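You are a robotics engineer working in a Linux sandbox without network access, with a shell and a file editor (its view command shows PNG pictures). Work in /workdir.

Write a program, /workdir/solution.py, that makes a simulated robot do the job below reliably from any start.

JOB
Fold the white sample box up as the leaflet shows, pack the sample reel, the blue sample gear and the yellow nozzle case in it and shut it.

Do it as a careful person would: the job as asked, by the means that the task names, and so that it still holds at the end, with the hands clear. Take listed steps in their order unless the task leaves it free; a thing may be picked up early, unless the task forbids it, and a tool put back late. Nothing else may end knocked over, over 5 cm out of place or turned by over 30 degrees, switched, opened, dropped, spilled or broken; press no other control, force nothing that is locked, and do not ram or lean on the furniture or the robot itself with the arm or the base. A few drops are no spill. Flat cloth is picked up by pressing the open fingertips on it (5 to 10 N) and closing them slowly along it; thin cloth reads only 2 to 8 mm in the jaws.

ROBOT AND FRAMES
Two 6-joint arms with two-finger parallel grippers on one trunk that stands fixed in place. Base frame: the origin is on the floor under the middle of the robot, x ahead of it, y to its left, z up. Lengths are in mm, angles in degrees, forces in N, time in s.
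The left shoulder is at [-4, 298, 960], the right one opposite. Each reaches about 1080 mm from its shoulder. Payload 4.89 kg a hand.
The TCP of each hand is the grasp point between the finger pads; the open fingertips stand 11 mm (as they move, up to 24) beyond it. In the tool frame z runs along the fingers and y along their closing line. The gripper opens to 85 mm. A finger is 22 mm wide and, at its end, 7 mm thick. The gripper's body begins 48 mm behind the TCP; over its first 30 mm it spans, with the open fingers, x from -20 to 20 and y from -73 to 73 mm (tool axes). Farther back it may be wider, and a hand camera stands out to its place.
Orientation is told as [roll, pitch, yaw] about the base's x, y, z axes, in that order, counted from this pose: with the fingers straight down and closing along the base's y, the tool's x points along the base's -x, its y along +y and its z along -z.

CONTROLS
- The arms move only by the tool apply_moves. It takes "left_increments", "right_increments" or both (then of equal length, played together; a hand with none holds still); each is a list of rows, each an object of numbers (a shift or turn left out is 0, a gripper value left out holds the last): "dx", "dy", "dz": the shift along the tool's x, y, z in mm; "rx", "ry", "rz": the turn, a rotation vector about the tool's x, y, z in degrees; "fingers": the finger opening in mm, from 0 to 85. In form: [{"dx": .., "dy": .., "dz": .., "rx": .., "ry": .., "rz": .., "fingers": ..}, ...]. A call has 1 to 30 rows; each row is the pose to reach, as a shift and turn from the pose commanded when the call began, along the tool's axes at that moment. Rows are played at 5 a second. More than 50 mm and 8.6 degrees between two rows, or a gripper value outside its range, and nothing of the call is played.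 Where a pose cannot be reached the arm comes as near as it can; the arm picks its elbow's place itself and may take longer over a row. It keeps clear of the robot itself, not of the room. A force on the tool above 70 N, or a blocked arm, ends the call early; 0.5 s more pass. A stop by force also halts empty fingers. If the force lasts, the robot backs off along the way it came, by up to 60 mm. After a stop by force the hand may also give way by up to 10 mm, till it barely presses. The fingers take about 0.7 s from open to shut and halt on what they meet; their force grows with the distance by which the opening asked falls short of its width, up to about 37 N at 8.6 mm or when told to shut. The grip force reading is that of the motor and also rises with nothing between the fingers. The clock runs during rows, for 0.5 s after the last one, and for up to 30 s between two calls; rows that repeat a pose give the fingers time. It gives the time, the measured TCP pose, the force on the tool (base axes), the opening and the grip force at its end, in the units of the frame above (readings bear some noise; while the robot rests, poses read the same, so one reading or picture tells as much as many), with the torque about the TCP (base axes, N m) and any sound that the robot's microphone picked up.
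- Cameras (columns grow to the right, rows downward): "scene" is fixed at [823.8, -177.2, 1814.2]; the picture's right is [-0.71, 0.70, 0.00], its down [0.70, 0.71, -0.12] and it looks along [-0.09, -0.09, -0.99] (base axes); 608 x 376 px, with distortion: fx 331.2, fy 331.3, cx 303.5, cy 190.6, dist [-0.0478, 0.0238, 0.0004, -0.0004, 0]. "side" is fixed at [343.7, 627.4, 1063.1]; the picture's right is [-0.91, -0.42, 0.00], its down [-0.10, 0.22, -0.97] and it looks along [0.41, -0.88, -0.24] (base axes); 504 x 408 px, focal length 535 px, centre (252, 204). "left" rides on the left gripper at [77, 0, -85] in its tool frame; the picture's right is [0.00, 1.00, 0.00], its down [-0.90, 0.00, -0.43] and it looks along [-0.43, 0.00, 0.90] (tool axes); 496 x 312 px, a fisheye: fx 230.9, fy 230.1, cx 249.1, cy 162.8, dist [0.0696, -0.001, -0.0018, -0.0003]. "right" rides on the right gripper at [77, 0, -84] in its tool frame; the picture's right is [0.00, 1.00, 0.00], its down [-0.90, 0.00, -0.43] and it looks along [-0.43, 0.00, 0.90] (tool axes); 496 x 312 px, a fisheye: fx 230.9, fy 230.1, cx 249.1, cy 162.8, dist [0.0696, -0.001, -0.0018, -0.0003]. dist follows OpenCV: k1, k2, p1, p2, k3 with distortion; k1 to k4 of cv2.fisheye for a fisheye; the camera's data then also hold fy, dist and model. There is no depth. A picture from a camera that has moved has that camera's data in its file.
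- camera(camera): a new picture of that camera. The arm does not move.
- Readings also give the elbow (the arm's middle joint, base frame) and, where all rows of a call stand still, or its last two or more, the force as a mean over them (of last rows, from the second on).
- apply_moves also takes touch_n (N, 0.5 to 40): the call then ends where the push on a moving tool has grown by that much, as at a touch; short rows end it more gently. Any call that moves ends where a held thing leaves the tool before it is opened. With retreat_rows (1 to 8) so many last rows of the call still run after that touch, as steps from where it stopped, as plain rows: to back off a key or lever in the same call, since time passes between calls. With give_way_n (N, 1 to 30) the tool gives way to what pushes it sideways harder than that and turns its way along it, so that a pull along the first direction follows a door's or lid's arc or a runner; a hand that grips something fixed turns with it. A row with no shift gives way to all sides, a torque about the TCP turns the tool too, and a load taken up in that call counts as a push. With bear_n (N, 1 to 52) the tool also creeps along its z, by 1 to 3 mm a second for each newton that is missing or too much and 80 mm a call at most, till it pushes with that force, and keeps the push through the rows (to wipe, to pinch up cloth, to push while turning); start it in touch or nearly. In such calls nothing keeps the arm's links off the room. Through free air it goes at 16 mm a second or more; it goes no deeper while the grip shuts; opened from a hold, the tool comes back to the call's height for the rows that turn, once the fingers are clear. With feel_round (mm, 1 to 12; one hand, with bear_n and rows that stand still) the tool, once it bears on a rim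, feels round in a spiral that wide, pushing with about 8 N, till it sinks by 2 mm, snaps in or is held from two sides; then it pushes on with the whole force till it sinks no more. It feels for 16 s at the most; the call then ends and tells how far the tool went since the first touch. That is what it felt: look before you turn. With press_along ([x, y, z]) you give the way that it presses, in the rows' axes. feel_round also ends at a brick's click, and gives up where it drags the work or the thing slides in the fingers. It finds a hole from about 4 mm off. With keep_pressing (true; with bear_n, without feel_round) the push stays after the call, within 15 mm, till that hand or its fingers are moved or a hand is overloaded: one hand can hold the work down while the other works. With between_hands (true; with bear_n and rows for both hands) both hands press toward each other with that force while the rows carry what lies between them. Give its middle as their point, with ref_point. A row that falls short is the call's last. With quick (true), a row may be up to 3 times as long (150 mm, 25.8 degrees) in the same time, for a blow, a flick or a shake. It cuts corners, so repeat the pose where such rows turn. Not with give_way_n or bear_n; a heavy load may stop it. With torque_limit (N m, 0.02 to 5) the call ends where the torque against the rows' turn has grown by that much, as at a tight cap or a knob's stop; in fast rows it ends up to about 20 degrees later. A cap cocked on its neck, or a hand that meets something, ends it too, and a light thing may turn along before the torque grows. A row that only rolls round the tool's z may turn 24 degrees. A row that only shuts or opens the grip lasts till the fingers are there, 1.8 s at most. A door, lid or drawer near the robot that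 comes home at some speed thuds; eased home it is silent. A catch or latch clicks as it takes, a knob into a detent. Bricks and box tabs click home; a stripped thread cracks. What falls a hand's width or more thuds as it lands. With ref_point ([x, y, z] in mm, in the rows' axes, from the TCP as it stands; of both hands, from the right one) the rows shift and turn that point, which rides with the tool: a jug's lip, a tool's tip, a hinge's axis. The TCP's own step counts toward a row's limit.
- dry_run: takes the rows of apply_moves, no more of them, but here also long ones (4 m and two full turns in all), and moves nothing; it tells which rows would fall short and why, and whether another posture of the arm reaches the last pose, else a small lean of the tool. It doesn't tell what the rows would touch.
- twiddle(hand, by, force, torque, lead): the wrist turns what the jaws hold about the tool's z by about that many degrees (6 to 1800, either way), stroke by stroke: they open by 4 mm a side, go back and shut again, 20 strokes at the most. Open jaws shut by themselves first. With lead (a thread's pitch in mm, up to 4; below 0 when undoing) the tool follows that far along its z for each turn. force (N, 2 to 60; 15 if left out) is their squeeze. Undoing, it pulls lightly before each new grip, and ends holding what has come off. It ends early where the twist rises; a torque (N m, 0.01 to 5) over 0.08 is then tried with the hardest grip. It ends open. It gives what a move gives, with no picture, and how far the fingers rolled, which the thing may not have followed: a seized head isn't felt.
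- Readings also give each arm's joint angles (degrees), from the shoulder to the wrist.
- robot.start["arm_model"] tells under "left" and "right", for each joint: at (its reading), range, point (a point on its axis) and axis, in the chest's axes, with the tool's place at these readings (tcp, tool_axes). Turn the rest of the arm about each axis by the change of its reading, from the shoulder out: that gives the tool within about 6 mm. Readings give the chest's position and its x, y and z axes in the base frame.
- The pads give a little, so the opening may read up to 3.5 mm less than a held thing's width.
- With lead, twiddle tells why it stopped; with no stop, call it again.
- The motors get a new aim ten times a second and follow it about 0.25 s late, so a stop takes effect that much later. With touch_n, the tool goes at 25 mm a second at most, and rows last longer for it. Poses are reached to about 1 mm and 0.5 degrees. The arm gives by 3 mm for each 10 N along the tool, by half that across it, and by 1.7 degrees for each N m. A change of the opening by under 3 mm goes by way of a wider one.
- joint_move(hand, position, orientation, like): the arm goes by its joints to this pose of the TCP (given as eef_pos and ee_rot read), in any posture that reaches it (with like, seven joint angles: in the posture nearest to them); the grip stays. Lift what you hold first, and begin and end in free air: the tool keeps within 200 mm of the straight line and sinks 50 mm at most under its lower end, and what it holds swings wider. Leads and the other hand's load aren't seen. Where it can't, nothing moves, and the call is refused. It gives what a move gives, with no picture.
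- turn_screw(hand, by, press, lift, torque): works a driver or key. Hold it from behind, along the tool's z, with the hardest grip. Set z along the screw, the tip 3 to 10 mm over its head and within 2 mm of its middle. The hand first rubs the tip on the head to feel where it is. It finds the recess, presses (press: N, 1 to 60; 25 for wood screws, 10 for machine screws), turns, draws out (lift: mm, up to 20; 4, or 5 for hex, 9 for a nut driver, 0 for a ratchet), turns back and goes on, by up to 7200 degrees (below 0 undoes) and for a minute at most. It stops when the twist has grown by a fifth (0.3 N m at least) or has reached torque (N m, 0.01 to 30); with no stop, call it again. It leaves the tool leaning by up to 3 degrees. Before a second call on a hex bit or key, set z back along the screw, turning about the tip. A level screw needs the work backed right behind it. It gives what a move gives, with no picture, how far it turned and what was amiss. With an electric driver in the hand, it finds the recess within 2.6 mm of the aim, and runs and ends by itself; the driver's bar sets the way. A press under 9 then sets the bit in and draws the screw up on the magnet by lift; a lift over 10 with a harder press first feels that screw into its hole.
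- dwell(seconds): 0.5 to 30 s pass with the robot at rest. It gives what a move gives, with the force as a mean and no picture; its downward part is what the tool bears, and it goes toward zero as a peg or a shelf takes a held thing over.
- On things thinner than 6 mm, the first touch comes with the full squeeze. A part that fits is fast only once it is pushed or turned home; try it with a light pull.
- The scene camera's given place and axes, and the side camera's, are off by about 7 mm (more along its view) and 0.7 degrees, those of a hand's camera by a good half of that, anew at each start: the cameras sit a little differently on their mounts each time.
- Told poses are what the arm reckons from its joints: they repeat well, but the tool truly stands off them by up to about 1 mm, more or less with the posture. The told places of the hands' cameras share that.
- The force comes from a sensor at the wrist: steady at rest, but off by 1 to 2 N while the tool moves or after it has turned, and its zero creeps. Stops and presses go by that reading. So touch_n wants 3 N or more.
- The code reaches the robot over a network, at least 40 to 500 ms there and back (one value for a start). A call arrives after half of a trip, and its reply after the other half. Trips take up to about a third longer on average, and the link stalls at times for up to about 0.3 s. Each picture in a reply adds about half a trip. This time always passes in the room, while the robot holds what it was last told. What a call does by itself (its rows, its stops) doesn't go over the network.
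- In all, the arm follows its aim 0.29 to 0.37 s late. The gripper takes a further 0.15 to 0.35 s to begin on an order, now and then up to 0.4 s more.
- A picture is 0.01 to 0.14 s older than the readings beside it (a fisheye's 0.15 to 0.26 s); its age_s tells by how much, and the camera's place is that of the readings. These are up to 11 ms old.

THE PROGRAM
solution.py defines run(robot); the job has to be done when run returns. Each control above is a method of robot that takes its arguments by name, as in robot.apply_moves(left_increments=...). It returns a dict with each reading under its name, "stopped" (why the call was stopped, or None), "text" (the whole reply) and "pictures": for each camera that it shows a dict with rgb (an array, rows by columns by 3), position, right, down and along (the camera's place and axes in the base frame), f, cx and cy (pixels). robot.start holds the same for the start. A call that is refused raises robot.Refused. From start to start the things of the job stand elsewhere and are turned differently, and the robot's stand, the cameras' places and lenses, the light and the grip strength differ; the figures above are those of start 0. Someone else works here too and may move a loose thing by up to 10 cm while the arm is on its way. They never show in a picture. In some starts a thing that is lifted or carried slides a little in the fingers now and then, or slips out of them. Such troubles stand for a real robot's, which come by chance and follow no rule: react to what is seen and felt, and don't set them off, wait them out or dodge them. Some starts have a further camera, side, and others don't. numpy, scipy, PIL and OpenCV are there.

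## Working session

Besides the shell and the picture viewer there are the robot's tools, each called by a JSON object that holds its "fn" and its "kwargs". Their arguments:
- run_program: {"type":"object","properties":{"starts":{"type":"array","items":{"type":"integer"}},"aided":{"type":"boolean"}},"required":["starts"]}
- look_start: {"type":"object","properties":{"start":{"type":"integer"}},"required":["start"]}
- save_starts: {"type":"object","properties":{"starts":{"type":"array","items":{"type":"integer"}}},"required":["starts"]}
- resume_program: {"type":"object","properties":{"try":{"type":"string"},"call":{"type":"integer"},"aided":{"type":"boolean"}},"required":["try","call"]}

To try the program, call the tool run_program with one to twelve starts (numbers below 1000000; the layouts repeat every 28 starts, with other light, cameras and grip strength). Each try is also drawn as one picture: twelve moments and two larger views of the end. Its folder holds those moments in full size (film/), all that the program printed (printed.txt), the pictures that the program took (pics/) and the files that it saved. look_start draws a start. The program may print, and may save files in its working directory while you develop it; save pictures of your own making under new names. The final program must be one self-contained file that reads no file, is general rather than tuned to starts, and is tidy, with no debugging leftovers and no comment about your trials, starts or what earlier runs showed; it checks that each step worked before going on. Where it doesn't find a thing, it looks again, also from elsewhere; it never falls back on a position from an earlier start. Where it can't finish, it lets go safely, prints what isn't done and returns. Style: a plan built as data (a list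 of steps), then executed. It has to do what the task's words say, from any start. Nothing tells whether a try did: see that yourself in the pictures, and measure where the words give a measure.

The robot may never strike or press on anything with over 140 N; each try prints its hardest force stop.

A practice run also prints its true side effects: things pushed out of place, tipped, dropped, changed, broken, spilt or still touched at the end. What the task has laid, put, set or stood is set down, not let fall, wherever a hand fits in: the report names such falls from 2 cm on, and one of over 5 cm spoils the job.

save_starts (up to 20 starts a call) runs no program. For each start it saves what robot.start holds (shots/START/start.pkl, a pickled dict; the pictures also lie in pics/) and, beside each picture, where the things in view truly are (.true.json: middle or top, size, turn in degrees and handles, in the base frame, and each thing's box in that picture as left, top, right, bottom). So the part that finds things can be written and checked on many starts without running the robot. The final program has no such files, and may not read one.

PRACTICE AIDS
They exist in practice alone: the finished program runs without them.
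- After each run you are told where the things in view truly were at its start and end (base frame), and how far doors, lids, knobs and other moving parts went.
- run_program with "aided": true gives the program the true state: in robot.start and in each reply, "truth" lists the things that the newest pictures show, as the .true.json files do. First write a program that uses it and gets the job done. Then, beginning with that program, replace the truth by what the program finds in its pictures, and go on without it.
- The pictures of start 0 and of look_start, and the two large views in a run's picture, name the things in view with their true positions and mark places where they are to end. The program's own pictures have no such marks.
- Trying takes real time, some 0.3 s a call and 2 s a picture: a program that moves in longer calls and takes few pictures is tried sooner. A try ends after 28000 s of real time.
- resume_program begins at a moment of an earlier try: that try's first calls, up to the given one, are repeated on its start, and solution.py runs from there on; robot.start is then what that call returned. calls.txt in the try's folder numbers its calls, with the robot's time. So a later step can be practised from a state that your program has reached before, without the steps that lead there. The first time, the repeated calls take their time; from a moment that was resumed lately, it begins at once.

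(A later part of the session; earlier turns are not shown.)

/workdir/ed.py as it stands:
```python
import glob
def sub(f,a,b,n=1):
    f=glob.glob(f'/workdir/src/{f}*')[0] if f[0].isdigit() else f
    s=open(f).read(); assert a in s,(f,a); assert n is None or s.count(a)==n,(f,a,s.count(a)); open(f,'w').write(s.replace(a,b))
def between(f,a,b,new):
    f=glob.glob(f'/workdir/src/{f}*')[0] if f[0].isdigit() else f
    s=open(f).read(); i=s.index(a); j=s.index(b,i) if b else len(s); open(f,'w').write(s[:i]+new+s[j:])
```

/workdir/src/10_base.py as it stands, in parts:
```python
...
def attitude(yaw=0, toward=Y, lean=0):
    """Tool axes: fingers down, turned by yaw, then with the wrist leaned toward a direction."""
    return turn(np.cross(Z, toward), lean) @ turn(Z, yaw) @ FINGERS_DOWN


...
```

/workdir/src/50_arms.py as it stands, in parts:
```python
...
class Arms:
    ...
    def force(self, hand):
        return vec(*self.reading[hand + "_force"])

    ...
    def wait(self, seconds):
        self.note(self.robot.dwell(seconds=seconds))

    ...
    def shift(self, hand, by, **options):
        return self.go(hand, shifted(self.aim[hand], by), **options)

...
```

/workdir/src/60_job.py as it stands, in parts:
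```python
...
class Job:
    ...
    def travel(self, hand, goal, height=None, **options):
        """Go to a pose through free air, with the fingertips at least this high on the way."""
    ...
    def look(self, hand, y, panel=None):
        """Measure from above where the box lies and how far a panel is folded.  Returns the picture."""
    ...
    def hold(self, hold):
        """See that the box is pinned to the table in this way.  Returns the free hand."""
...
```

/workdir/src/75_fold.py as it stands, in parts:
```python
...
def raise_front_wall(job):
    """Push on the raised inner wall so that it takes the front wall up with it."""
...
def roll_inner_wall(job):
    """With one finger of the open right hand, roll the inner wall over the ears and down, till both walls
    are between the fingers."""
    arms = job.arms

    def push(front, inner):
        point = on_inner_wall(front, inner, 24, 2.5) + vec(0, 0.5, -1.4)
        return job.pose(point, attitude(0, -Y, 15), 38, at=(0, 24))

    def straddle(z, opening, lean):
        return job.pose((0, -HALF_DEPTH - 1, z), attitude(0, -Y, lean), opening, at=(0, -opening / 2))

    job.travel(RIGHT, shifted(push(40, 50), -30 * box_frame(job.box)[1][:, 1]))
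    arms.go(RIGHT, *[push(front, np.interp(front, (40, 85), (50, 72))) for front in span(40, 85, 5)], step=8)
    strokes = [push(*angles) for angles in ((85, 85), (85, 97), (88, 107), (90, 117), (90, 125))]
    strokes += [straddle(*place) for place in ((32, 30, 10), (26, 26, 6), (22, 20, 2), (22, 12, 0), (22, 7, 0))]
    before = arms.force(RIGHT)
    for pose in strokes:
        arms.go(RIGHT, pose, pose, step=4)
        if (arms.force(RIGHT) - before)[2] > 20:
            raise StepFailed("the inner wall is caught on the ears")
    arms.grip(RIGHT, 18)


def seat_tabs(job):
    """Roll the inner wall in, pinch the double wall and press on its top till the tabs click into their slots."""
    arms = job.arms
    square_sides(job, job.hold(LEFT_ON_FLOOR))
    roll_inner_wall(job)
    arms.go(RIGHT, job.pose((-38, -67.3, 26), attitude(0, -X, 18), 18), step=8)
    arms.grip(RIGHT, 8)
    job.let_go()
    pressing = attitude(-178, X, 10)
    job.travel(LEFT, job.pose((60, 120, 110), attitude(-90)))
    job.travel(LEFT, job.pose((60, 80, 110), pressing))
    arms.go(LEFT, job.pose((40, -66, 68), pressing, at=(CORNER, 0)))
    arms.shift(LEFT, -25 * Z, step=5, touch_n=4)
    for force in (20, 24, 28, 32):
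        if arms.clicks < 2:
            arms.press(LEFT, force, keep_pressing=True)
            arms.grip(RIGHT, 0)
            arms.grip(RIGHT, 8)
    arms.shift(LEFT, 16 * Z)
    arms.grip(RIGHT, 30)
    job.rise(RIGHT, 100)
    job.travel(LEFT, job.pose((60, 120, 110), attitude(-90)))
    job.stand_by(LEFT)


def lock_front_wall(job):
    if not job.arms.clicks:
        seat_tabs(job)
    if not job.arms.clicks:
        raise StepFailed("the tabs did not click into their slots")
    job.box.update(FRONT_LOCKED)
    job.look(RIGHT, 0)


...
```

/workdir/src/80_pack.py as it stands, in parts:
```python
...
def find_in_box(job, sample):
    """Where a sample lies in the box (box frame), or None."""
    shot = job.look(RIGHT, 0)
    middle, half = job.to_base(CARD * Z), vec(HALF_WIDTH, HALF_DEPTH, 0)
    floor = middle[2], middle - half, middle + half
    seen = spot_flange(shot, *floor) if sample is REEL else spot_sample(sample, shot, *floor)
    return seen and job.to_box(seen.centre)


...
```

```bash
cd /workdir && cat > /tmp/e.py <<'EOF'
from ed import *
sub('75','''def lock_front_wall(job):
''','''def unroll_inner_wall(job):
    """Stroke an inner wall that has sprung back half rolled open again, so that it clears the ears."""
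    hand, axes = job.hold(LEFT_ON_FLOOR), attitude(90, -Y, 3)
    job.travel(hand, job.pose((0, -42, 14), axes))
    job.arms.go(hand, job.pose((0, -150, 12), axes), step=8)
    job.arms.wait(5)
    job.arms.go(hand, job.pose((0, -190, 45), axes), step=8)
    job.box.update({"wall top": 0, "inner wall": 45})


def lock_front_wall(job):
    if job.box["wall top"] == FRONT_SPRUNG["wall top"]:
        unroll_inner_wall(job)
        raise_front_wall(job)
''')
sub('75','''    before = arms.force(RIGHT)
    for pose in strokes''','''    job.box.update(FRONT_SPRUNG)
    before = arms.force(RIGHT)
    for pose in strokes''')
sub('75','''    arms.shift(LEFT, -25 * Z, step=5, touch_n=4)
''','''    arms.shift(LEFT, -25 * Z, step=5, touch_n=4)
    job.box.update(FRONT_LOCKED)
''')
sub('75','''    job.box.update(FRONT_LOCKED)
    job.look(RIGHT, 0)''','''    job.look(RIGHT, 0)''')
sub('75','''    if job.box["wall top"] == FRONT_SPRUNG["wall top"]:''','''    if not job.arms.clicks and job.box["wall top"] == FRONT_SPRUNG["wall top"]:''')
EOF
PYTHONPATH=. python3 /tmp/e.py; timeout 500 python3 fake.py '[0,25]' 'lim=25,skip=[*range(3,11),*range(13,23)],hook=lambda j,i:i==12 and j.box.update(FRONT_SPRUNG)' | grep -v failed
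```

```text
0 edge 602 box 754 -116 -15 miny start -683 [-683, -561, -427, 0] j3 32
    12 near seat_tabs:156<lock_front_wall:186 16
    12 near seat_tabs:157<lock_front_wall:186 8
    12 near seat_tabs:164<lock_front_wall:186 13
    12 near seat_tabs:166<lock_front_wall:186 5
    12 near seat_tabs:167<lock_front_wall:186 5
25 edge 401 box 565 -65 1 miny start -589 [-589, -515, -445, 0] j3 79
    12 near seat_tabs:156<lock_front_wall:186 16
    12 near seat_tabs:157<lock_front_wall:186 8
    12 near seat_tabs:164<lock_front_wall:186 13
    12 near seat_tabs:166<lock_front_wall:186 5
    12 near seat_tabs:167<lock_front_wall:186 5
```

```bash
cd /workdir && cat solution.py && cat x1.py && wc -l src/*.py && cat mk
```

```text
exec(open('/workdir/x1.py').read())
_run=run
def run(robot): _run(robot,attempts=3,resume="051:97",first=12,last=14)
exec(open('/workdir/dev.py').read())
_r=roll_inner_wall; _s=seat_tabs; N=[0]
def roll_inner_wall(job):
    N[0]+=1; _r(job)
    if N[0]==1: raise StepFailed('fake 1')
def seat_tabs(job):
    _s(job)
    if N[0]==2: job.arms.clicks=0
    if N[0]==3: job.arms.clicks=2
   95 src/10_base.py
   93 src/20_model.py
   75 src/30_shot.py
  171 src/40_findbox.py
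   66 src/45_finditems.py
  114 src/50_arms.py
  167 src/60_job.py
  115 src/65_samples.py
  105 src/70_prepare.py
  237 src/75_fold.py
  100 src/80_pack.py
   84 src/90_plan.py
 1422 total
#!/bin/bash
# mk "args" : dev solution ; mk final : the real one
if [ "$1" = final ]; then cat /workdir/src/*.py > /workdir/solution.py; else
cat > /workdir/solution.py <<F
import sys
sys.path.insert(0,'/workdir')
import dev
def run(robot): dev.run(robot,$1)
F
fi
```

```bash
cd /workdir && cat src/10*.py src/20*.py src/30*.py
```

```text
"""Fold the white sample box, pack the reel, the gear and the nozzle case, and shut it.

Box frame: the origin lies on the table under the middle of the box's floor, y points
toward the lid, z up.  Lengths are in mm, angles in degrees, forces in N.
"""
import re
from collections import namedtuple
from functools import cached_property
from itertools import product

import cv2
import numpy as np
from scipy.ndimage import gaussian_filter, map_coordinates
from scipy.spatial import KDTree
from scipy.spatial.transform import Rotation

# ---------------------------------------------------------------- geometry

X, Y, Z = np.eye(3)
LEFT, RIGHT = HANDS = ("left", "right")
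FINGERS_DOWN = np.diag([-1.0, 1.0, -1.0])
Pose = namedtuple("Pose", "position axes opening")


def vec(*values):
    return np.array(values, float)


def sind(angle):
    return np.sin(np.radians(angle))


def cosd(angle):
    return np.cos(np.radians(angle))


def wrap(angle, period=360):
    return (angle + period / 2) % period - period / 2


def turn(axis, angle=1.0):
    return Rotation.from_rotvec(np.radians(angle) * np.asarray(axis, float)).as_matrix()


def rotation_vector(matrix):
    return Rotation.from_matrix(matrix).as_rotvec(degrees=True)


def unit(vector):
    return vector / (np.linalg.norm(vector) + 1e-9)


def span(start, stop, step):
    """Evenly spaced values from start to stop, both included, at most step apart."""
    return np.linspace(start, stop, int(np.ceil(abs(stop - start) / step)) + 1)


class StepFailed(Exception):
    """A step did not have the effect that it should have."""


def attitude(yaw=0, toward=Y, lean=0):
    """Tool axes: fingers down, turned by yaw, then with the wrist leaned toward a direction."""
    return turn(np.cross(Z, toward), lean) @ turn(Z, yaw) @ FINGERS_DOWN


def tip_length(opening):
    """How far the fingertips stand beyond the TCP."""
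    return np.sqrt(57.5 ** 2 - (min(opening, 85) / 2 - 5.7) ** 2) - 33


def tip_pose(point, axes, opening, at=(0, 0)):
    """The pose that puts the spot at (tool x, y) of the fingertips on a point."""
    return Pose(point - axes @ (*at, tip_length(opening)), axes, opening)


def tip_of(pose, at=(0, 0)):
    return pose.position + pose.axes @ (*at, tip_length(pose.opening))


def shifted(pose, by):
    return pose._replace(position=pose.position + by)


def hand_spheres(position, axes, opening):
    """A hand's bulk as (centre, radius) pairs."""
    tip = tip_length(opening)
    spheres = [(0, 0, z, 48) for z in range(-130, -290, -30)] + [(0, 0, -90, 36), (84, 0, -98, 28)]
    for side in (-1, 1):
        spheres += [(0, side * (opening / 2 + 4), tip - back, 14) for back in (5, 15, 25, 35)]
        spheres += [(0, side * (opening / 2 + 16), tip - 52, 22), (0, side * (opening / 4 + 30), -55, 27),
                    (0, side * 45, -78, 28)]
    return [(position + axes @ sphere[:3], sphere[3]) for sphere in spheres]


# ---------------------------------------------------------------- the box

Panel = namedtuple("Panel", "parent outward hinge corners")
HALF_WIDTH, HALF_DEPTH, HEIGHT, LID_LENGTH, CARD = 81.0, 69.5, 53.0, 132.0, 1.5


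def symmetric(*corners):
    return [(x, y) for x, y in corners] + [(-x, y) for x, y in reversed(corners)]


def cutting_pattern():
    """The flat blank: each panel's parent, the way it points, its crease and its corners."""
    panels = {
        "floor": Panel(None, Y, 0, symmetric((81, -69.5), (81, 69.5))),
        "front wall": Panel("floor", -Y, 69.5, symmetric((81, -69.5), (81, -122.7))),
        "wall top": Panel("front wall", -Y, 122.7, symmetric((79, -122.7), (79, -127.6))),
        "inner wall": Panel("wall top", -Y, 127.6, symmetric((79, -127.6), (76, -180))),
        "back wall": Panel("floor", Y, 69.5, symmetric((81, 69.5), (81, 122.5))),
        "lid": Panel("back wall", Y, 122.5, symmetric((77.5, 122.5), (77.5, 254.6))),
        "flap": Panel("lid", Y, 254.6, symmetric((72.5, 254.6), (62, 301))),
    }
    side = [(81, -67.2), (134.3, -67.2), (134.3, 67.2), (81, 67.2)]
    front_ear = [(82.5, -67.2), (82.5, -128), (123, -128), (133, -108), (133, -67.2)]
    back_ear = [(82.5, 67.2), (82.5, 125.5), (123, 125.5), (133, 105.5), (133, 67.2)]
    wing = [(77.5, 127.5), (91, 132), (100, 139), (111, 153), (123.5, 178.5), (123.5, 232.5), (77.5, 250)]
    for name, sign in (("near", -1), ("far", 1)):
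        mirror = vec(sign, 1)
        panels[name + " side"] = Panel("floor", sign * X, 81, side * mirror)
        panels[name + " front ear"] = Panel(name + " side", -Y, 67.2, front_ear * mirror)
        panels[name + " back ear"] = Panel(name + " side", Y, 67.2, back_ear * mirror)
        panels[name + " wing"] = Panel("lid", sign * X, 77.5, wing * mirror)
    return panels


def rim_points(corners, spacing=5):
    """Points all round a flat polygon."""
    corners = np.c_[corners, np.zeros(len(corners))]
    return np.concatenate([np.linspace(a, b, int(np.linalg.norm(b - a) / spacing) + 1, endpoint=False)
                           for a, b in zip(corners, np.roll(corners, -1, axis=0))])


def is_cut(name, point):
    """Whether a point of a panel's rim lies on a cut edge rather than beside another panel."""
    return all(cv2.pointPolygonTest(np.float32(panel.corners), tuple(point[:2]), True) < -3
               for other, panel in PANELS.items() if other != name)


PANELS = cutting_pattern()
RIMS = {name: rim_points(panel.corners) for name, panel in PANELS.items()}
OWNER = np.array([name for name, rim in RIMS.items() for _ in rim])
CUT = np.array([is_cut(name, point) for name, rim in RIMS.items() for point in rim])
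FLAT = dict.fromkeys(list(PANELS)[1:], 0.0)
FRONT_LOCKED = dict.fromkeys(["near side", "far side", "near front ear", "far front ear",
                              "front wall", "wall top", "inner wall"], 90)
FRONT_SPRUNG = {"front wall": 50, "wall top": 20, "inner wall": 70}
LID_SHUT = {"back wall": 90, "lid": 90, "flap": 90}
LID_SPRUNG = {"back wall": 50, "lid": 40, "flap": 70}


def other_states(box):
    """What the box may have snapped, sprung or rocked into."""
    changes = ([LID_SHUT, LID_SPRUNG] if box["lid"] else
               [{"tipped": 0}, {"tipped": 1}] if box["back wall"] else
               [FRONT_SPRUNG, FRONT_LOCKED] if box["front wall"] else [])
    return [{**box, **change} for change in changes if {**box, **change} != box]


def box_frame(box):
    """Origin and axes of a box, which is a dict of x, y, z, yaw, tipped and each panel's fold angle."""
    return vec(box["x"], box["y"], box["z"]), turn(Z, box["yaw"])


def hinged(shift, axes, panel, angle):
    """A frame turned about a panel's crease."""
    crease = panel.outward * panel.hinge
    fold = turn((panel.outward[1], -panel.outward[0], 0), angle)
    return shift + axes @ (crease - fold @ crease), axes @ fold


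def floor_frame(box):
    """Origin and axes of the floor.  Tipped from 0 to 1, the box rocks from its floor onto its back wall and lid."""
    return hinged(*box_frame(box), PANELS["back wall"], -box["tipped"] * box["back wall"])


def box_rims(box):
    """The rim points of every panel in the base frame."""
    origin, axes = floor_frame(box)
    placed = {"floor": (origin + Z, axes)}
    for name in FLAT:
        placed[name] = hinged(*placed[PANELS[name].parent], PANELS[name], box[name])
    return [RIMS[name] @ axes.T + shift for name, (shift, axes) in placed.items()]


# ---------------------------------------------------------------- pictures

class Shot:
    """One picture with its camera.  mount is the camera's error (shift, turn) in its own axes."""

    def __init__(self, name, picture, mount, hands):
        self.name, self.picture, self.mount, self.hands = name, picture, mount, hands
        self.rgb = np.asarray(picture["rgb"], np.float32)
        smooth = cv2.GaussianBlur(self.rgb, (0, 0), 0.7)
        self.tint = np.median(((smooth + 1) / (smooth.mean(axis=2, keepdims=True) + 1))[smooth[..., 1] > 35], axis=0)
        balanced = smooth / self.tint
        self.brightness = balanced[..., 1] + 15
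        self.warmth = cv2.GaussianBlur(balanced @ np.float32([0.5, 0.5, -1]), (0, 0), 0.6)

    def place(self, mount=None):
        mount = self.mount if mount is None else mount
        axes = np.array([self.picture[key] for key in ("right", "down", "along")], float).T
        return vec(*self.picture["position"]) + axes @ mount[:3], axes @ turn(mount[3:])

    def project(self, points, mount=None):
        position, axes = self.place(mount)
        x, y, z = np.moveaxis((points - position) @ axes, -1, 0)
        lens = self.picture
        k = np.r_[lens.get("dist", ()), np.zeros(5)]
        if lens.get("model") == "fisheye":
            radius = np.hypot(x, y) + 1e-9
            angle = np.arctan2(radius, z)
            scale = angle * np.polyval([k[3], k[2], k[1], k[0], 1], np.minimum(angle, 1.5) ** 2) / radius
            u, v = x * scale, y * scale
        else:
            x, y = x / np.maximum(z, 1), y / np.maximum(z, 1)
            r2 = np.minimum(x * x + y * y, 2)
            scale = np.polyval([k[4], k[1], k[0], 1], r2)
            u = x * scale + 2 * k[2] * x * y + k[3] * (r2 + 2 * x * x)
            v = y * scale + 2 * k[3] * x * y + k[2] * (r2 + 2 * y * y)
        return np.stack([lens["f"] * u + lens["cx"], lens.get("fy", lens["f"]) * v + lens["cy"]], axis=-1)

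    def sees(self, points):
        """Which points lie in the picture and are not hidden by a hand."""
        return self.read(self.clear, self.project(points)) > 0.99

    @cached_property
    def clear(self):
        mask = np.ones(self.warmth.shape, np.float32)
        position, axes = self.place()
        circle = np.array([(cosd(a), sind(a)) for a in range(0, 360, 30)])
        for centre, radius in self.hands:
            ray = centre - position
            if ray @ axes[:, 2] > 0:
                across = np.linalg.svd(ray[None])[2][1:]
                cv2.fillPoly(mask, [np.int32(self.project(centre + radius * circle @ across))], 0)
        return mask

    @staticmethod
    def read(image, pixels):
        return map_coordinates(image, [pixels[..., 1], pixels[..., 0]], order=1)

    def from_above(self, grid):
        """The colours at a grid of points, and where they are valid."""
        pixels = np.float32(self.project(grid))
        return cv2.remap(self.rgb, pixels, None, cv2.INTER_LINEAR), self.read(self.clear, pixels) > 0.99

    def edges_from_above(self, grid):
        """At each point of a grid the way that the picture gets brighter, of length 1 at a clear edge."""
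        colours, valid = self.from_above(grid)
        slope = np.dstack(np.gradient(gaussian_filter(np.log(colours[..., 0] + 10), 1)))
        slope[gaussian_filter(np.float32(valid), 1) < 0.99] = 0
        return slope / np.maximum(np.linalg.norm(slope, axis=2, keepdims=True), 0.1)


def level_grid(low, high, z, step):
    xs, ys = np.meshgrid(np.arange(low[0], high[0], step), np.arange(low[1], high[1], step), indexing="ij")
    return np.dstack([xs, ys, np.full(xs.shape, float(z))])
```

```bash
cd /workdir && cat src/40*.py src/45*.py src/50*.py
```

```text
# ---------------------------------------------------------------- finding the box

Outline = namedtuple("Outline", "index pixel normal length offset strength")
LEAFLET_SIZE, LEAFLET_SLOPE = vec(420, 297), 62


def visible_edges(shot, rims):
    """Each rim point's pixel, normal and length; which are on the silhouette; which show the camera a cut edge."""
    camera, points = shot.place()[0], np.concatenate(rims)
    pixels = shot.project(points)
    columns, rows = np.int32(np.clip(pixels.round(), 0, np.array(shot.warmth.shape[::-1]) - 1)).T
    cover, visible = np.zeros(shot.warmth.shape, np.uint8), shot.read(shot.clear, pixels) > 0.99
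    tangents, facing = [], []
    for rim, loop in zip(rims, np.split(pixels, np.cumsum([len(rim) for rim in rims]))):
        shape = cv2.fillPoly(np.zeros_like(cover), [np.int32(np.clip(loop, -9999, 9999) * 16)], 1, shift=4)
        cover |= shape
        middle = rim.mean(axis=0)
        face = unit(np.cross(rim[0] - middle, rim[1] - middle))
        side = np.sign((camera - middle) @ face)
        visible &= (shape[rows, columns] == 0) | (side * (points - middle) @ face > -0.5)
        tangents.append(side * (np.roll(loop, 1, axis=0) - np.roll(loop, -1, axis=0)) / 2)
        outward, rays = np.cross(np.roll(rim, -1, axis=0) - rim, face), camera - rim
        facing.append((outward * rays).sum(axis=1)
                      > 0.7 * np.linalg.norm(outward, axis=1) * np.linalg.norm(rays, axis=1))
    tangents = np.concatenate(tangents)
    lengths = np.linalg.norm(tangents, axis=1) + 1e-9
    normals = tangents[:, ::-1] * (1, -1) / lengths[:, None]
    near_enough = shot.picture["f"] * CARD > 0.8 * np.linalg.norm(points - camera, axis=1)
    cut = visible & CUT & np.concatenate(facing) & near_enough
    beside = [shot.read(np.float32(cover), pixels + offset * normals) for offset in (-2.5, 2.5, 5)]
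    silhouette = visible & (beside[0] > 0.9) & (beside[1] + beside[2] < 0.1)
    return pixels, normals, lengths, silhouette, cut


def trace_outline(shot, rims, reach):
    """The visible points of the box's edges, each with the edge that the picture has within reach pixels."""
    pixels, normals, lengths, silhouette, cut = visible_edges(shot, rims)
    index = np.flatnonzero(silhouette | cut)
    offsets = np.arange(-reach - 3, reach + 3.1, 0.25)
    across = pixels[index, None] + offsets[:, None] * normals[index, None]
    brightness, warmth = shot.read(shot.brightness, across), shot.read(shot.warmth, across)
    cardness = (brightness + 3 * warmth) / brightness.mean(axis=1, keepdims=True)    # bright, or warm in shade
    brownness = warmth / (brightness + 1)
    step = cardness[:, 8:-16] - cardness[:, 16:-8]
    ridge = brownness[:, 12:-12] - np.maximum(brownness[:, :-24], brownness[:, 24:])
    evidence = np.maximum(cut[index, None] * ridge / 0.035, silhouette[index, None] * step / 0.15)
    return Outline(index, pixels[index], normals[index], lengths[index], offsets[12:-12][evidence.argmax(axis=1)],
                   np.clip(evidence.max(axis=1) - 0.4, 0, 1))


def outline_support(box, shots, panels=tuple(PANELS)):
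    """Lengths in pixels of the panels' edges that the pictures confirm, and of all that they should show."""
    rims = box_rims(box)
    outlines = [trace_outline(shot, rims, 1.5) for shot in shots]
    lengths = np.concatenate([line.length * np.isin(OWNER[line.index], panels) for line in outlines])
    return lengths @ np.concatenate([line.strength for line in outlines]), lengths.sum()


def agreement(box, shots):
    confirmed, expected = outline_support(box, shots)
    return confirmed - 0.85 * expected


def fit_box(box, shots, slack, calibrate=False, first_reach=14):
    """Lay the box's outline on the card edges.  slack says which values may change, and about how much.

    With calibrate the cameras' mounts are corrected as well, in place.
    """
    mounts = {shot.name: shot.mount for shot in shots} if calibrate else {}
    prior = np.r_[[box[key] for key in slack], np.zeros(6 * len(mounts))]
    values = np.concatenate([prior[:len(slack)], *mounts.values()])
    stiffness = np.r_[list(slack.values()), [5, 5, 5, 0.5, 0.5, 0.5] * len(mounts)] ** -2.0

    def unpack(numbers):
        return {**box, **dict(zip(slack, numbers))}, dict(zip(mounts, numbers[len(slack):].reshape(-1, 6)))

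    def misfit(numbers, outlines):
        trial, trial_mounts = unpack(numbers)
        points = np.concatenate(box_rims(trial))
        return np.concatenate([
            ((shot.project(points[line.index], trial_mounts.get(shot.name)) - line.pixel) * line.normal).sum(axis=1)
            - line.offset for shot, line in zip(shots, outlines)])

    for reach in np.geomspace(first_reach, 2.5, 6):
        rims = box_rims(box)
        outlines = [trace_outline(shot, rims, reach) for shot in shots]
        strength = np.concatenate([line.strength for line in outlines])
        error = misfit(values, outlines)
        slope = np.array([misfit(values + nudge, outlines) - error for nudge in 0.01 * np.eye(len(values))]) / 0.01
        change = np.zeros(len(values))
        for tolerance in np.geomspace(reach, reach / 4, 8):
            weighted = slope * 0.5 * strength / (1 + ((error + change @ slope) / tolerance) ** 2)
            change = -np.linalg.solve(weighted @ slope.T + np.diag(stiffness),
                                      weighted @ error + stiffness * (values - prior))
        values = values + change
        box, corrected = unpack(values)
        for name, mount in corrected.items():
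            mounts[name][:] = mount
    return box


def likeliest_angle(box, shots, panel):
    """The fold angle of a panel, up to about the present one, that explains the pictures best."""
    moving = [panel]
    for name in FLAT:
        moving += [name] * (PANELS[name].parent in moving)

    def score(angle):
        confirmed, expected = outline_support({**box, panel: angle}, shots, moving)
        return confirmed / (expected + 10) - 0.004 * abs(angle - box[panel])
    return max(np.arange(box[panel] + 10, -15, -2), key=score)


def search_box(box, shot, heights):
    """The box put where its plan view matches a picture best, on a table at one of these heights."""
    step, radius = 5, 66
    rims = box_rims({**box, "x": 0, "y": 0, "yaw": 0})
    patterns = {}
    for yaw in range(-180, 180, 4):
        cover = np.zeros((2 * radius + 1,) * 2, np.float32)
        for rim in rims:
            cv2.fillPoly(cover, [np.int32(((rim @ turn(Z, yaw).T)[:, 1::-1] / step + radius) * 16)], 1, shift=4)
        patterns[yaw] = np.dstack(np.gradient(gaussian_filter(cover, 0.7)))
    best_score, best = -np.inf, box
    for z in heights:
        grid = level_grid((0, -800), (1350, 800), z, step)
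        slope = shot.edges_from_above(grid)
        for yaw, pattern in patterns.items():
            _, score, _, (column, row) = cv2.minMaxLoc(cv2.matchTemplate(slope, pattern, cv2.TM_CCORR))
            if score > best_score:
                best_score, best = score, {**box, **dict(zip("xyz", grid[row + radius, column + radius])), "yaw": yaw}
    return best


def find_table_edge(box, shots):
    """The x of the table's front edge: the long straight step in brightness that all pictures agree on."""
    grid = level_grid((box["x"] - 400, -450), (box["x"] - 20, 450), box["z"], 2)
    votes = np.zeros(len(grid))
    for shot in shots:
        colours, valid = shot.from_above(grid)
        slope = np.gradient(gaussian_filter(np.log(colours.mean(axis=2) + 10), (0.7, 6)), axis=0)
        usable = gaussian_filter(np.float32(valid), (2, 6)) > 0.99
        share = (np.minimum(np.abs(slope) / 0.04, 1) ** 2 * usable).sum(axis=1) / (usable.sum(axis=1) + 50)
        votes += np.log(gaussian_filter(share, 1.5) + 0.15)
    return grid[np.argmax(votes), 0, 0]


def find_leaflet(box, shots):
    """Points all over the leaflet, a bright sheet that leans back on its stand behind the box."""
    def sheet(feet, yaw, across, up):
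        return feet[..., None, :] + np.c_[up, across, 0 * up] @ (turn(Z, yaw) @ turn(Y, -LEAFLET_SLOPE)).T

    def contrast(shot, yaw):
        inside, outside = (shot.read(shot.brightness, shot.project(sheet(feet, yaw, *line.T))) for line in lines)
        return np.clip(np.log((inside + 1) / (outside + 1)) * (outside > 0), 0, 0.5).sum(axis=1)

    half, square = LEAFLET_SIZE / 2, rim_points(symmetric((1, -1), (1, 1)), 0.3)[:, :2]
    lines = [square * (half + margin) + (0, half[1]) for margin in (-10, 10)]
    feet = level_grid((box["x"], -400), (box["x"] + 500, 400), box["z"], 10).reshape(-1, 3)
    scores = {yaw: sum(contrast(shot, yaw) for shot in shots) for yaw in range(-30, 31, 3)}
    yaw = max(scores, key=lambda yaw: scores[yaw].max())
    across, up = np.meshgrid(span(-half[0], half[0], 15), span(0, 2 * half[1], 15))
    return sheet(feet[scores[yaw].argmax()], yaw, across.ravel(), up.ravel())


def share_seen(box, shots):
    """How much, from 0 to 1, of the box's outline the pictures confirm."""
    confirmed, expected = outline_support(box, shots)
    return confirmed / max(expected, 300)


# ---------------------------------------------------------------- finding the samples

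Sample = namedtuple("Sample", "name colour length width height round")
Sighting = namedtuple("Sighting", "centre yaw score")
REEL = Sample("reel", "red", 54, 54, 18, True)
GEAR = Sample("gear", "blue", 48, 48, 16, True)
CASE = Sample("nozzle case", "yellow", 50, 32, 17, False)
SAMPLES = (REEL, GEAR, CASE)


def colour_share(shot, grid, colour):
    """How clearly, from 0 to 1, each point of the grid has this colour."""
    colours, valid = shot.from_above(grid)
    red, green, blue = np.moveaxis(colours / shot.tint, -1, 0)
    reddish, yellowish = (red - green) / (red + green + 20), (green - blue) / (green + blue + 20)
    measure = {"red": reddish - 0.4 * np.abs(yellowish), "blue": -yellowish - 0.08,
               "yellow": yellowish - np.abs(reddish) - 0.04}[colour]
    return np.clip((measure - 0.03) / 0.08, 0, 1).astype(np.float32) * valid


def coloured_shape(sample, yaw, slant, radius=60):
    """The coloured part of a sample, laid on the level of its middle by a view with this slant."""
    if sample.round:
        rim = sample.width / 2 * np.array([(cosd(a), sind(a)) for a in range(0, 360, 10)])
    else:
        rim = np.array(symmetric((1, -1), (1, 1))) * (sample.length / 2, sample.width / 2) @ turn(Z, yaw)[:2, :2].T
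    top, bottom = (np.int32((rim + sign * slant * sample.height / 2 + radius)[:, ::-1] * 16) for sign in (1, -1))
    shape = np.zeros((2 * radius + 1,) * 2, np.float32)
    cv2.fillConvexPoly(shape, cv2.convexHull(np.r_[top, bottom]), 1, shift=4)
    if sample is REEL:    # only the winding under its black flange is red
        cv2.fillConvexPoly(shape, top, 0, shift=4)
    return gaussian_filter(shape, 1)


def spot_sample(sample, shot, table_z, low, high):
    """The best match for a sample within a rectangle of the table, or None."""
    level, camera = table_z + sample.height / 2, shot.place()[0]
    grid = level_grid(low, high, level, 2.5)
    share = colour_share(shot, grid, sample.colour)
    _, _, blobs, middles = cv2.connectedComponentsWithStats(np.uint8(gaussian_filter(share, 1) > 0.4))
    best = None
    for blob in 1 + np.argsort(-blobs[1:, cv2.CC_STAT_AREA])[:4]:
        middle = grid[int(middles[blob, 1]), int(middles[blob, 0])]
        slant = (middle - camera)[:2] / (camera[2] - level)
        if blobs[blob, cv2.CC_STAT_AREA] < 12 or np.linalg.norm(slant) > 2.5:
            continue
        patch = level_grid(middle - 95, middle + 95, level, 1)
        share = colour_share(shot, patch, sample.colour)
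        for yaw in [0] if sample.round else range(-90, 90, 3):
            match = cv2.matchTemplate(share, coloured_shape(sample, yaw, slant), cv2.TM_CCORR_NORMED)
            _, score, _, (column, row) = cv2.minMaxLoc(match)
            if score > (best.score if best else 0.6):
                best = Sighting(patch[row + 60, column + 60], yaw, score)
    return best


def spot_flange(shot, floor_z, low, high):
    """The reel as seen from straight above, by the round edge of its black flange, or None."""
    grid, radius = level_grid(low, high, floor_z + REEL.height, 1), 31
    offsets = level_grid((-radius, -radius), (radius + 1, radius + 1), 0, 1)
    rim = np.dstack(np.gradient(np.float32(np.tanh(np.linalg.norm(offsets, axis=2) - REEL.width / 2))))
    rim /= np.linalg.norm(rim, axis=2).sum()
    _, score, _, (column, row) = cv2.minMaxLoc(cv2.matchTemplate(shot.edges_from_above(grid), rim, cv2.TM_CCORR))
    return Sighting(grid[row + radius, column + radius] - REEL.height / 2 * Z, 0, score) if score > 0.6 else None


# ---------------------------------------------------------------- the arms

class Arms:
    """Plays paths of TCP poses (base frame) and keeps track of what the robot was last told."""

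    def __init__(self, robot):
        self.robot = robot
        self.reading = robot.start
        self.aim = {hand: self.measured(hand) for hand in HANDS}
        self.mounts = {}
        self.clicks = 0

    def measured(self, hand):
        axes = Rotation.from_euler("xyz", self.reading[hand + "_ee_rot"], degrees=True).as_matrix() @ FINGERS_DOWN
        return Pose(vec(*self.reading[hand + "_eef_pos"]), axes, np.clip(self.reading[hand + "_width"], 0, 85))

    def force(self, hand):
        return vec(*self.reading[hand + "_force"])

    def fell_short(self, hand):
        gap = np.linalg.norm(self.measured(hand).position - self.aim[hand].position)
        return "out of reach" in self.reading["text"] and gap > 3

    def note(self, reply):
        self.reading = reply
        self.clicks += str(reply.get("heard", "")).count("click")

    def wait(self, seconds):
        self.note(self.robot.dwell(seconds=seconds))

    def shoot(self, *cameras):
        self.wait(0.5)
        hands = [sphere for hand in HANDS for sphere in hand_spheres(*self.measured(hand))]
        return [Shot(name, self.robot.camera(camera=name)["pictures"][name],
                     self.mounts.setdefault(name, np.zeros(6)), hands) for name in cameras]

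    def rows(self, paths, step):
        """The paths cut into rows that the robot accepts."""
        rows, last = [], self.aim
        for goals in zip(*paths.values()):
            goals = dict(zip(paths, goals))
            shifts = {hand: goal.position - last[hand].position for hand, goal in goals.items()}
            turns = {hand: rotation_vector(last[hand].axes.T @ goal.axes) for hand, goal in goals.items()}
            count = 1 + int(max(max(np.linalg.norm(shifts[hand]) / step, np.linalg.norm(turns[hand]) / 8)
                                for hand in goals))
            for share in np.arange(1, count + 1) / count:
                rows.append({hand: Pose(last[hand].position + share * shifts[hand],
                                        last[hand].axes @ turn(turns[hand], share), goal.opening)
                             for hand, goal in goals.items()})
            last = goals
        return rows

    def increment(self, hand, pose):
        start = self.aim[hand]
        numbers = np.r_[(pose.position - start.position) @ start.axes,
                        rotation_vector(start.axes.T @ pose.axes), pose.opening]
        return dict(zip(("dx", "dy", "dz", "rx", "ry", "rz", "fingers"), map(float, numbers)))

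    def play(self, paths, step=40, carrying=False, **options):
        """Move the hands along their paths together.  Tells whether a touch ended the move."""
        rows, interruptions = self.rows(paths, step), 0
        while rows:
            batch, start = rows[:30], dict(self.aim)
            increments = {hand + "_increments": [self.increment(hand, row[hand]) for row in batch] for hand in paths}
            try:
                self.note(self.robot.apply_moves(**increments, **options))
            except self.robot.Refused as refusal:
                raise StepFailed(f"the move was refused ({refusal})")
            self.aim.update(batch[-1])
            reason = self.reading["stopped"] or (any(map(self.fell_short, paths)) and "the pose is out of reach")
            if not reason:
                rows = rows[30:]
                continue
            number = re.search(r"row (\d+)", reason)
            reached = min(int(number.group(1)), len(batch)) - 1 if number else 0
            for hand in paths:
                self.aim[hand] = self.measured(hand)._replace(opening=batch[reached][hand].opening)
            if "touch_n" in options and "as much as was asked" in reason:
                for hand, pose in batch[reached].items():
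                    way = unit(batch[-1][hand].position - start[hand].position)
                    shortfall = (pose.position - self.aim[hand].position) @ way
                    self.aim[hand] = pose._replace(position=pose.position - shortfall * way)
                return True
            interruptions += 1
            if carrying or "left the tool" not in reason or interruptions > 6:
                raise StepFailed(reason)
            rows = rows[reached:]
        return False

    def go(self, hand, *poses, **options):
        return self.play({hand: poses}, **options)

    def shift(self, hand, by, **options):
        return self.go(hand, shifted(self.aim[hand], by), **options)

    def grip(self, hand, opening):
        """Set the fingers and return the opening that they reach."""
        self.go(hand, *[self.aim[hand]._replace(opening=opening)] * 3)
        return self.measured(hand).opening

    def press(self, hand, force, *poses, **options):
        """Push straight down with this force, on the spot and then along the poses."""
        down = (-Z @ self.aim[hand].axes).tolist()
        self.go(hand, *[self.aim[hand]] * 6, *poses, bear_n=force, press_along=down, **options)

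    def settle(self, hand):
        """In free air: draw the record of the hand's aim toward its measured pose."""
        aim, measured = self.aim[hand], self.measured(hand)
        gap = measured.position - aim.position
        share = 1.0 if np.linalg.norm(gap) > 2.5 else 0.4
        self.aim[hand] = Pose(aim.position + share * gap,
                              aim.axes @ turn(rotation_vector(aim.axes.T @ measured.axes), share), aim.opening)
```

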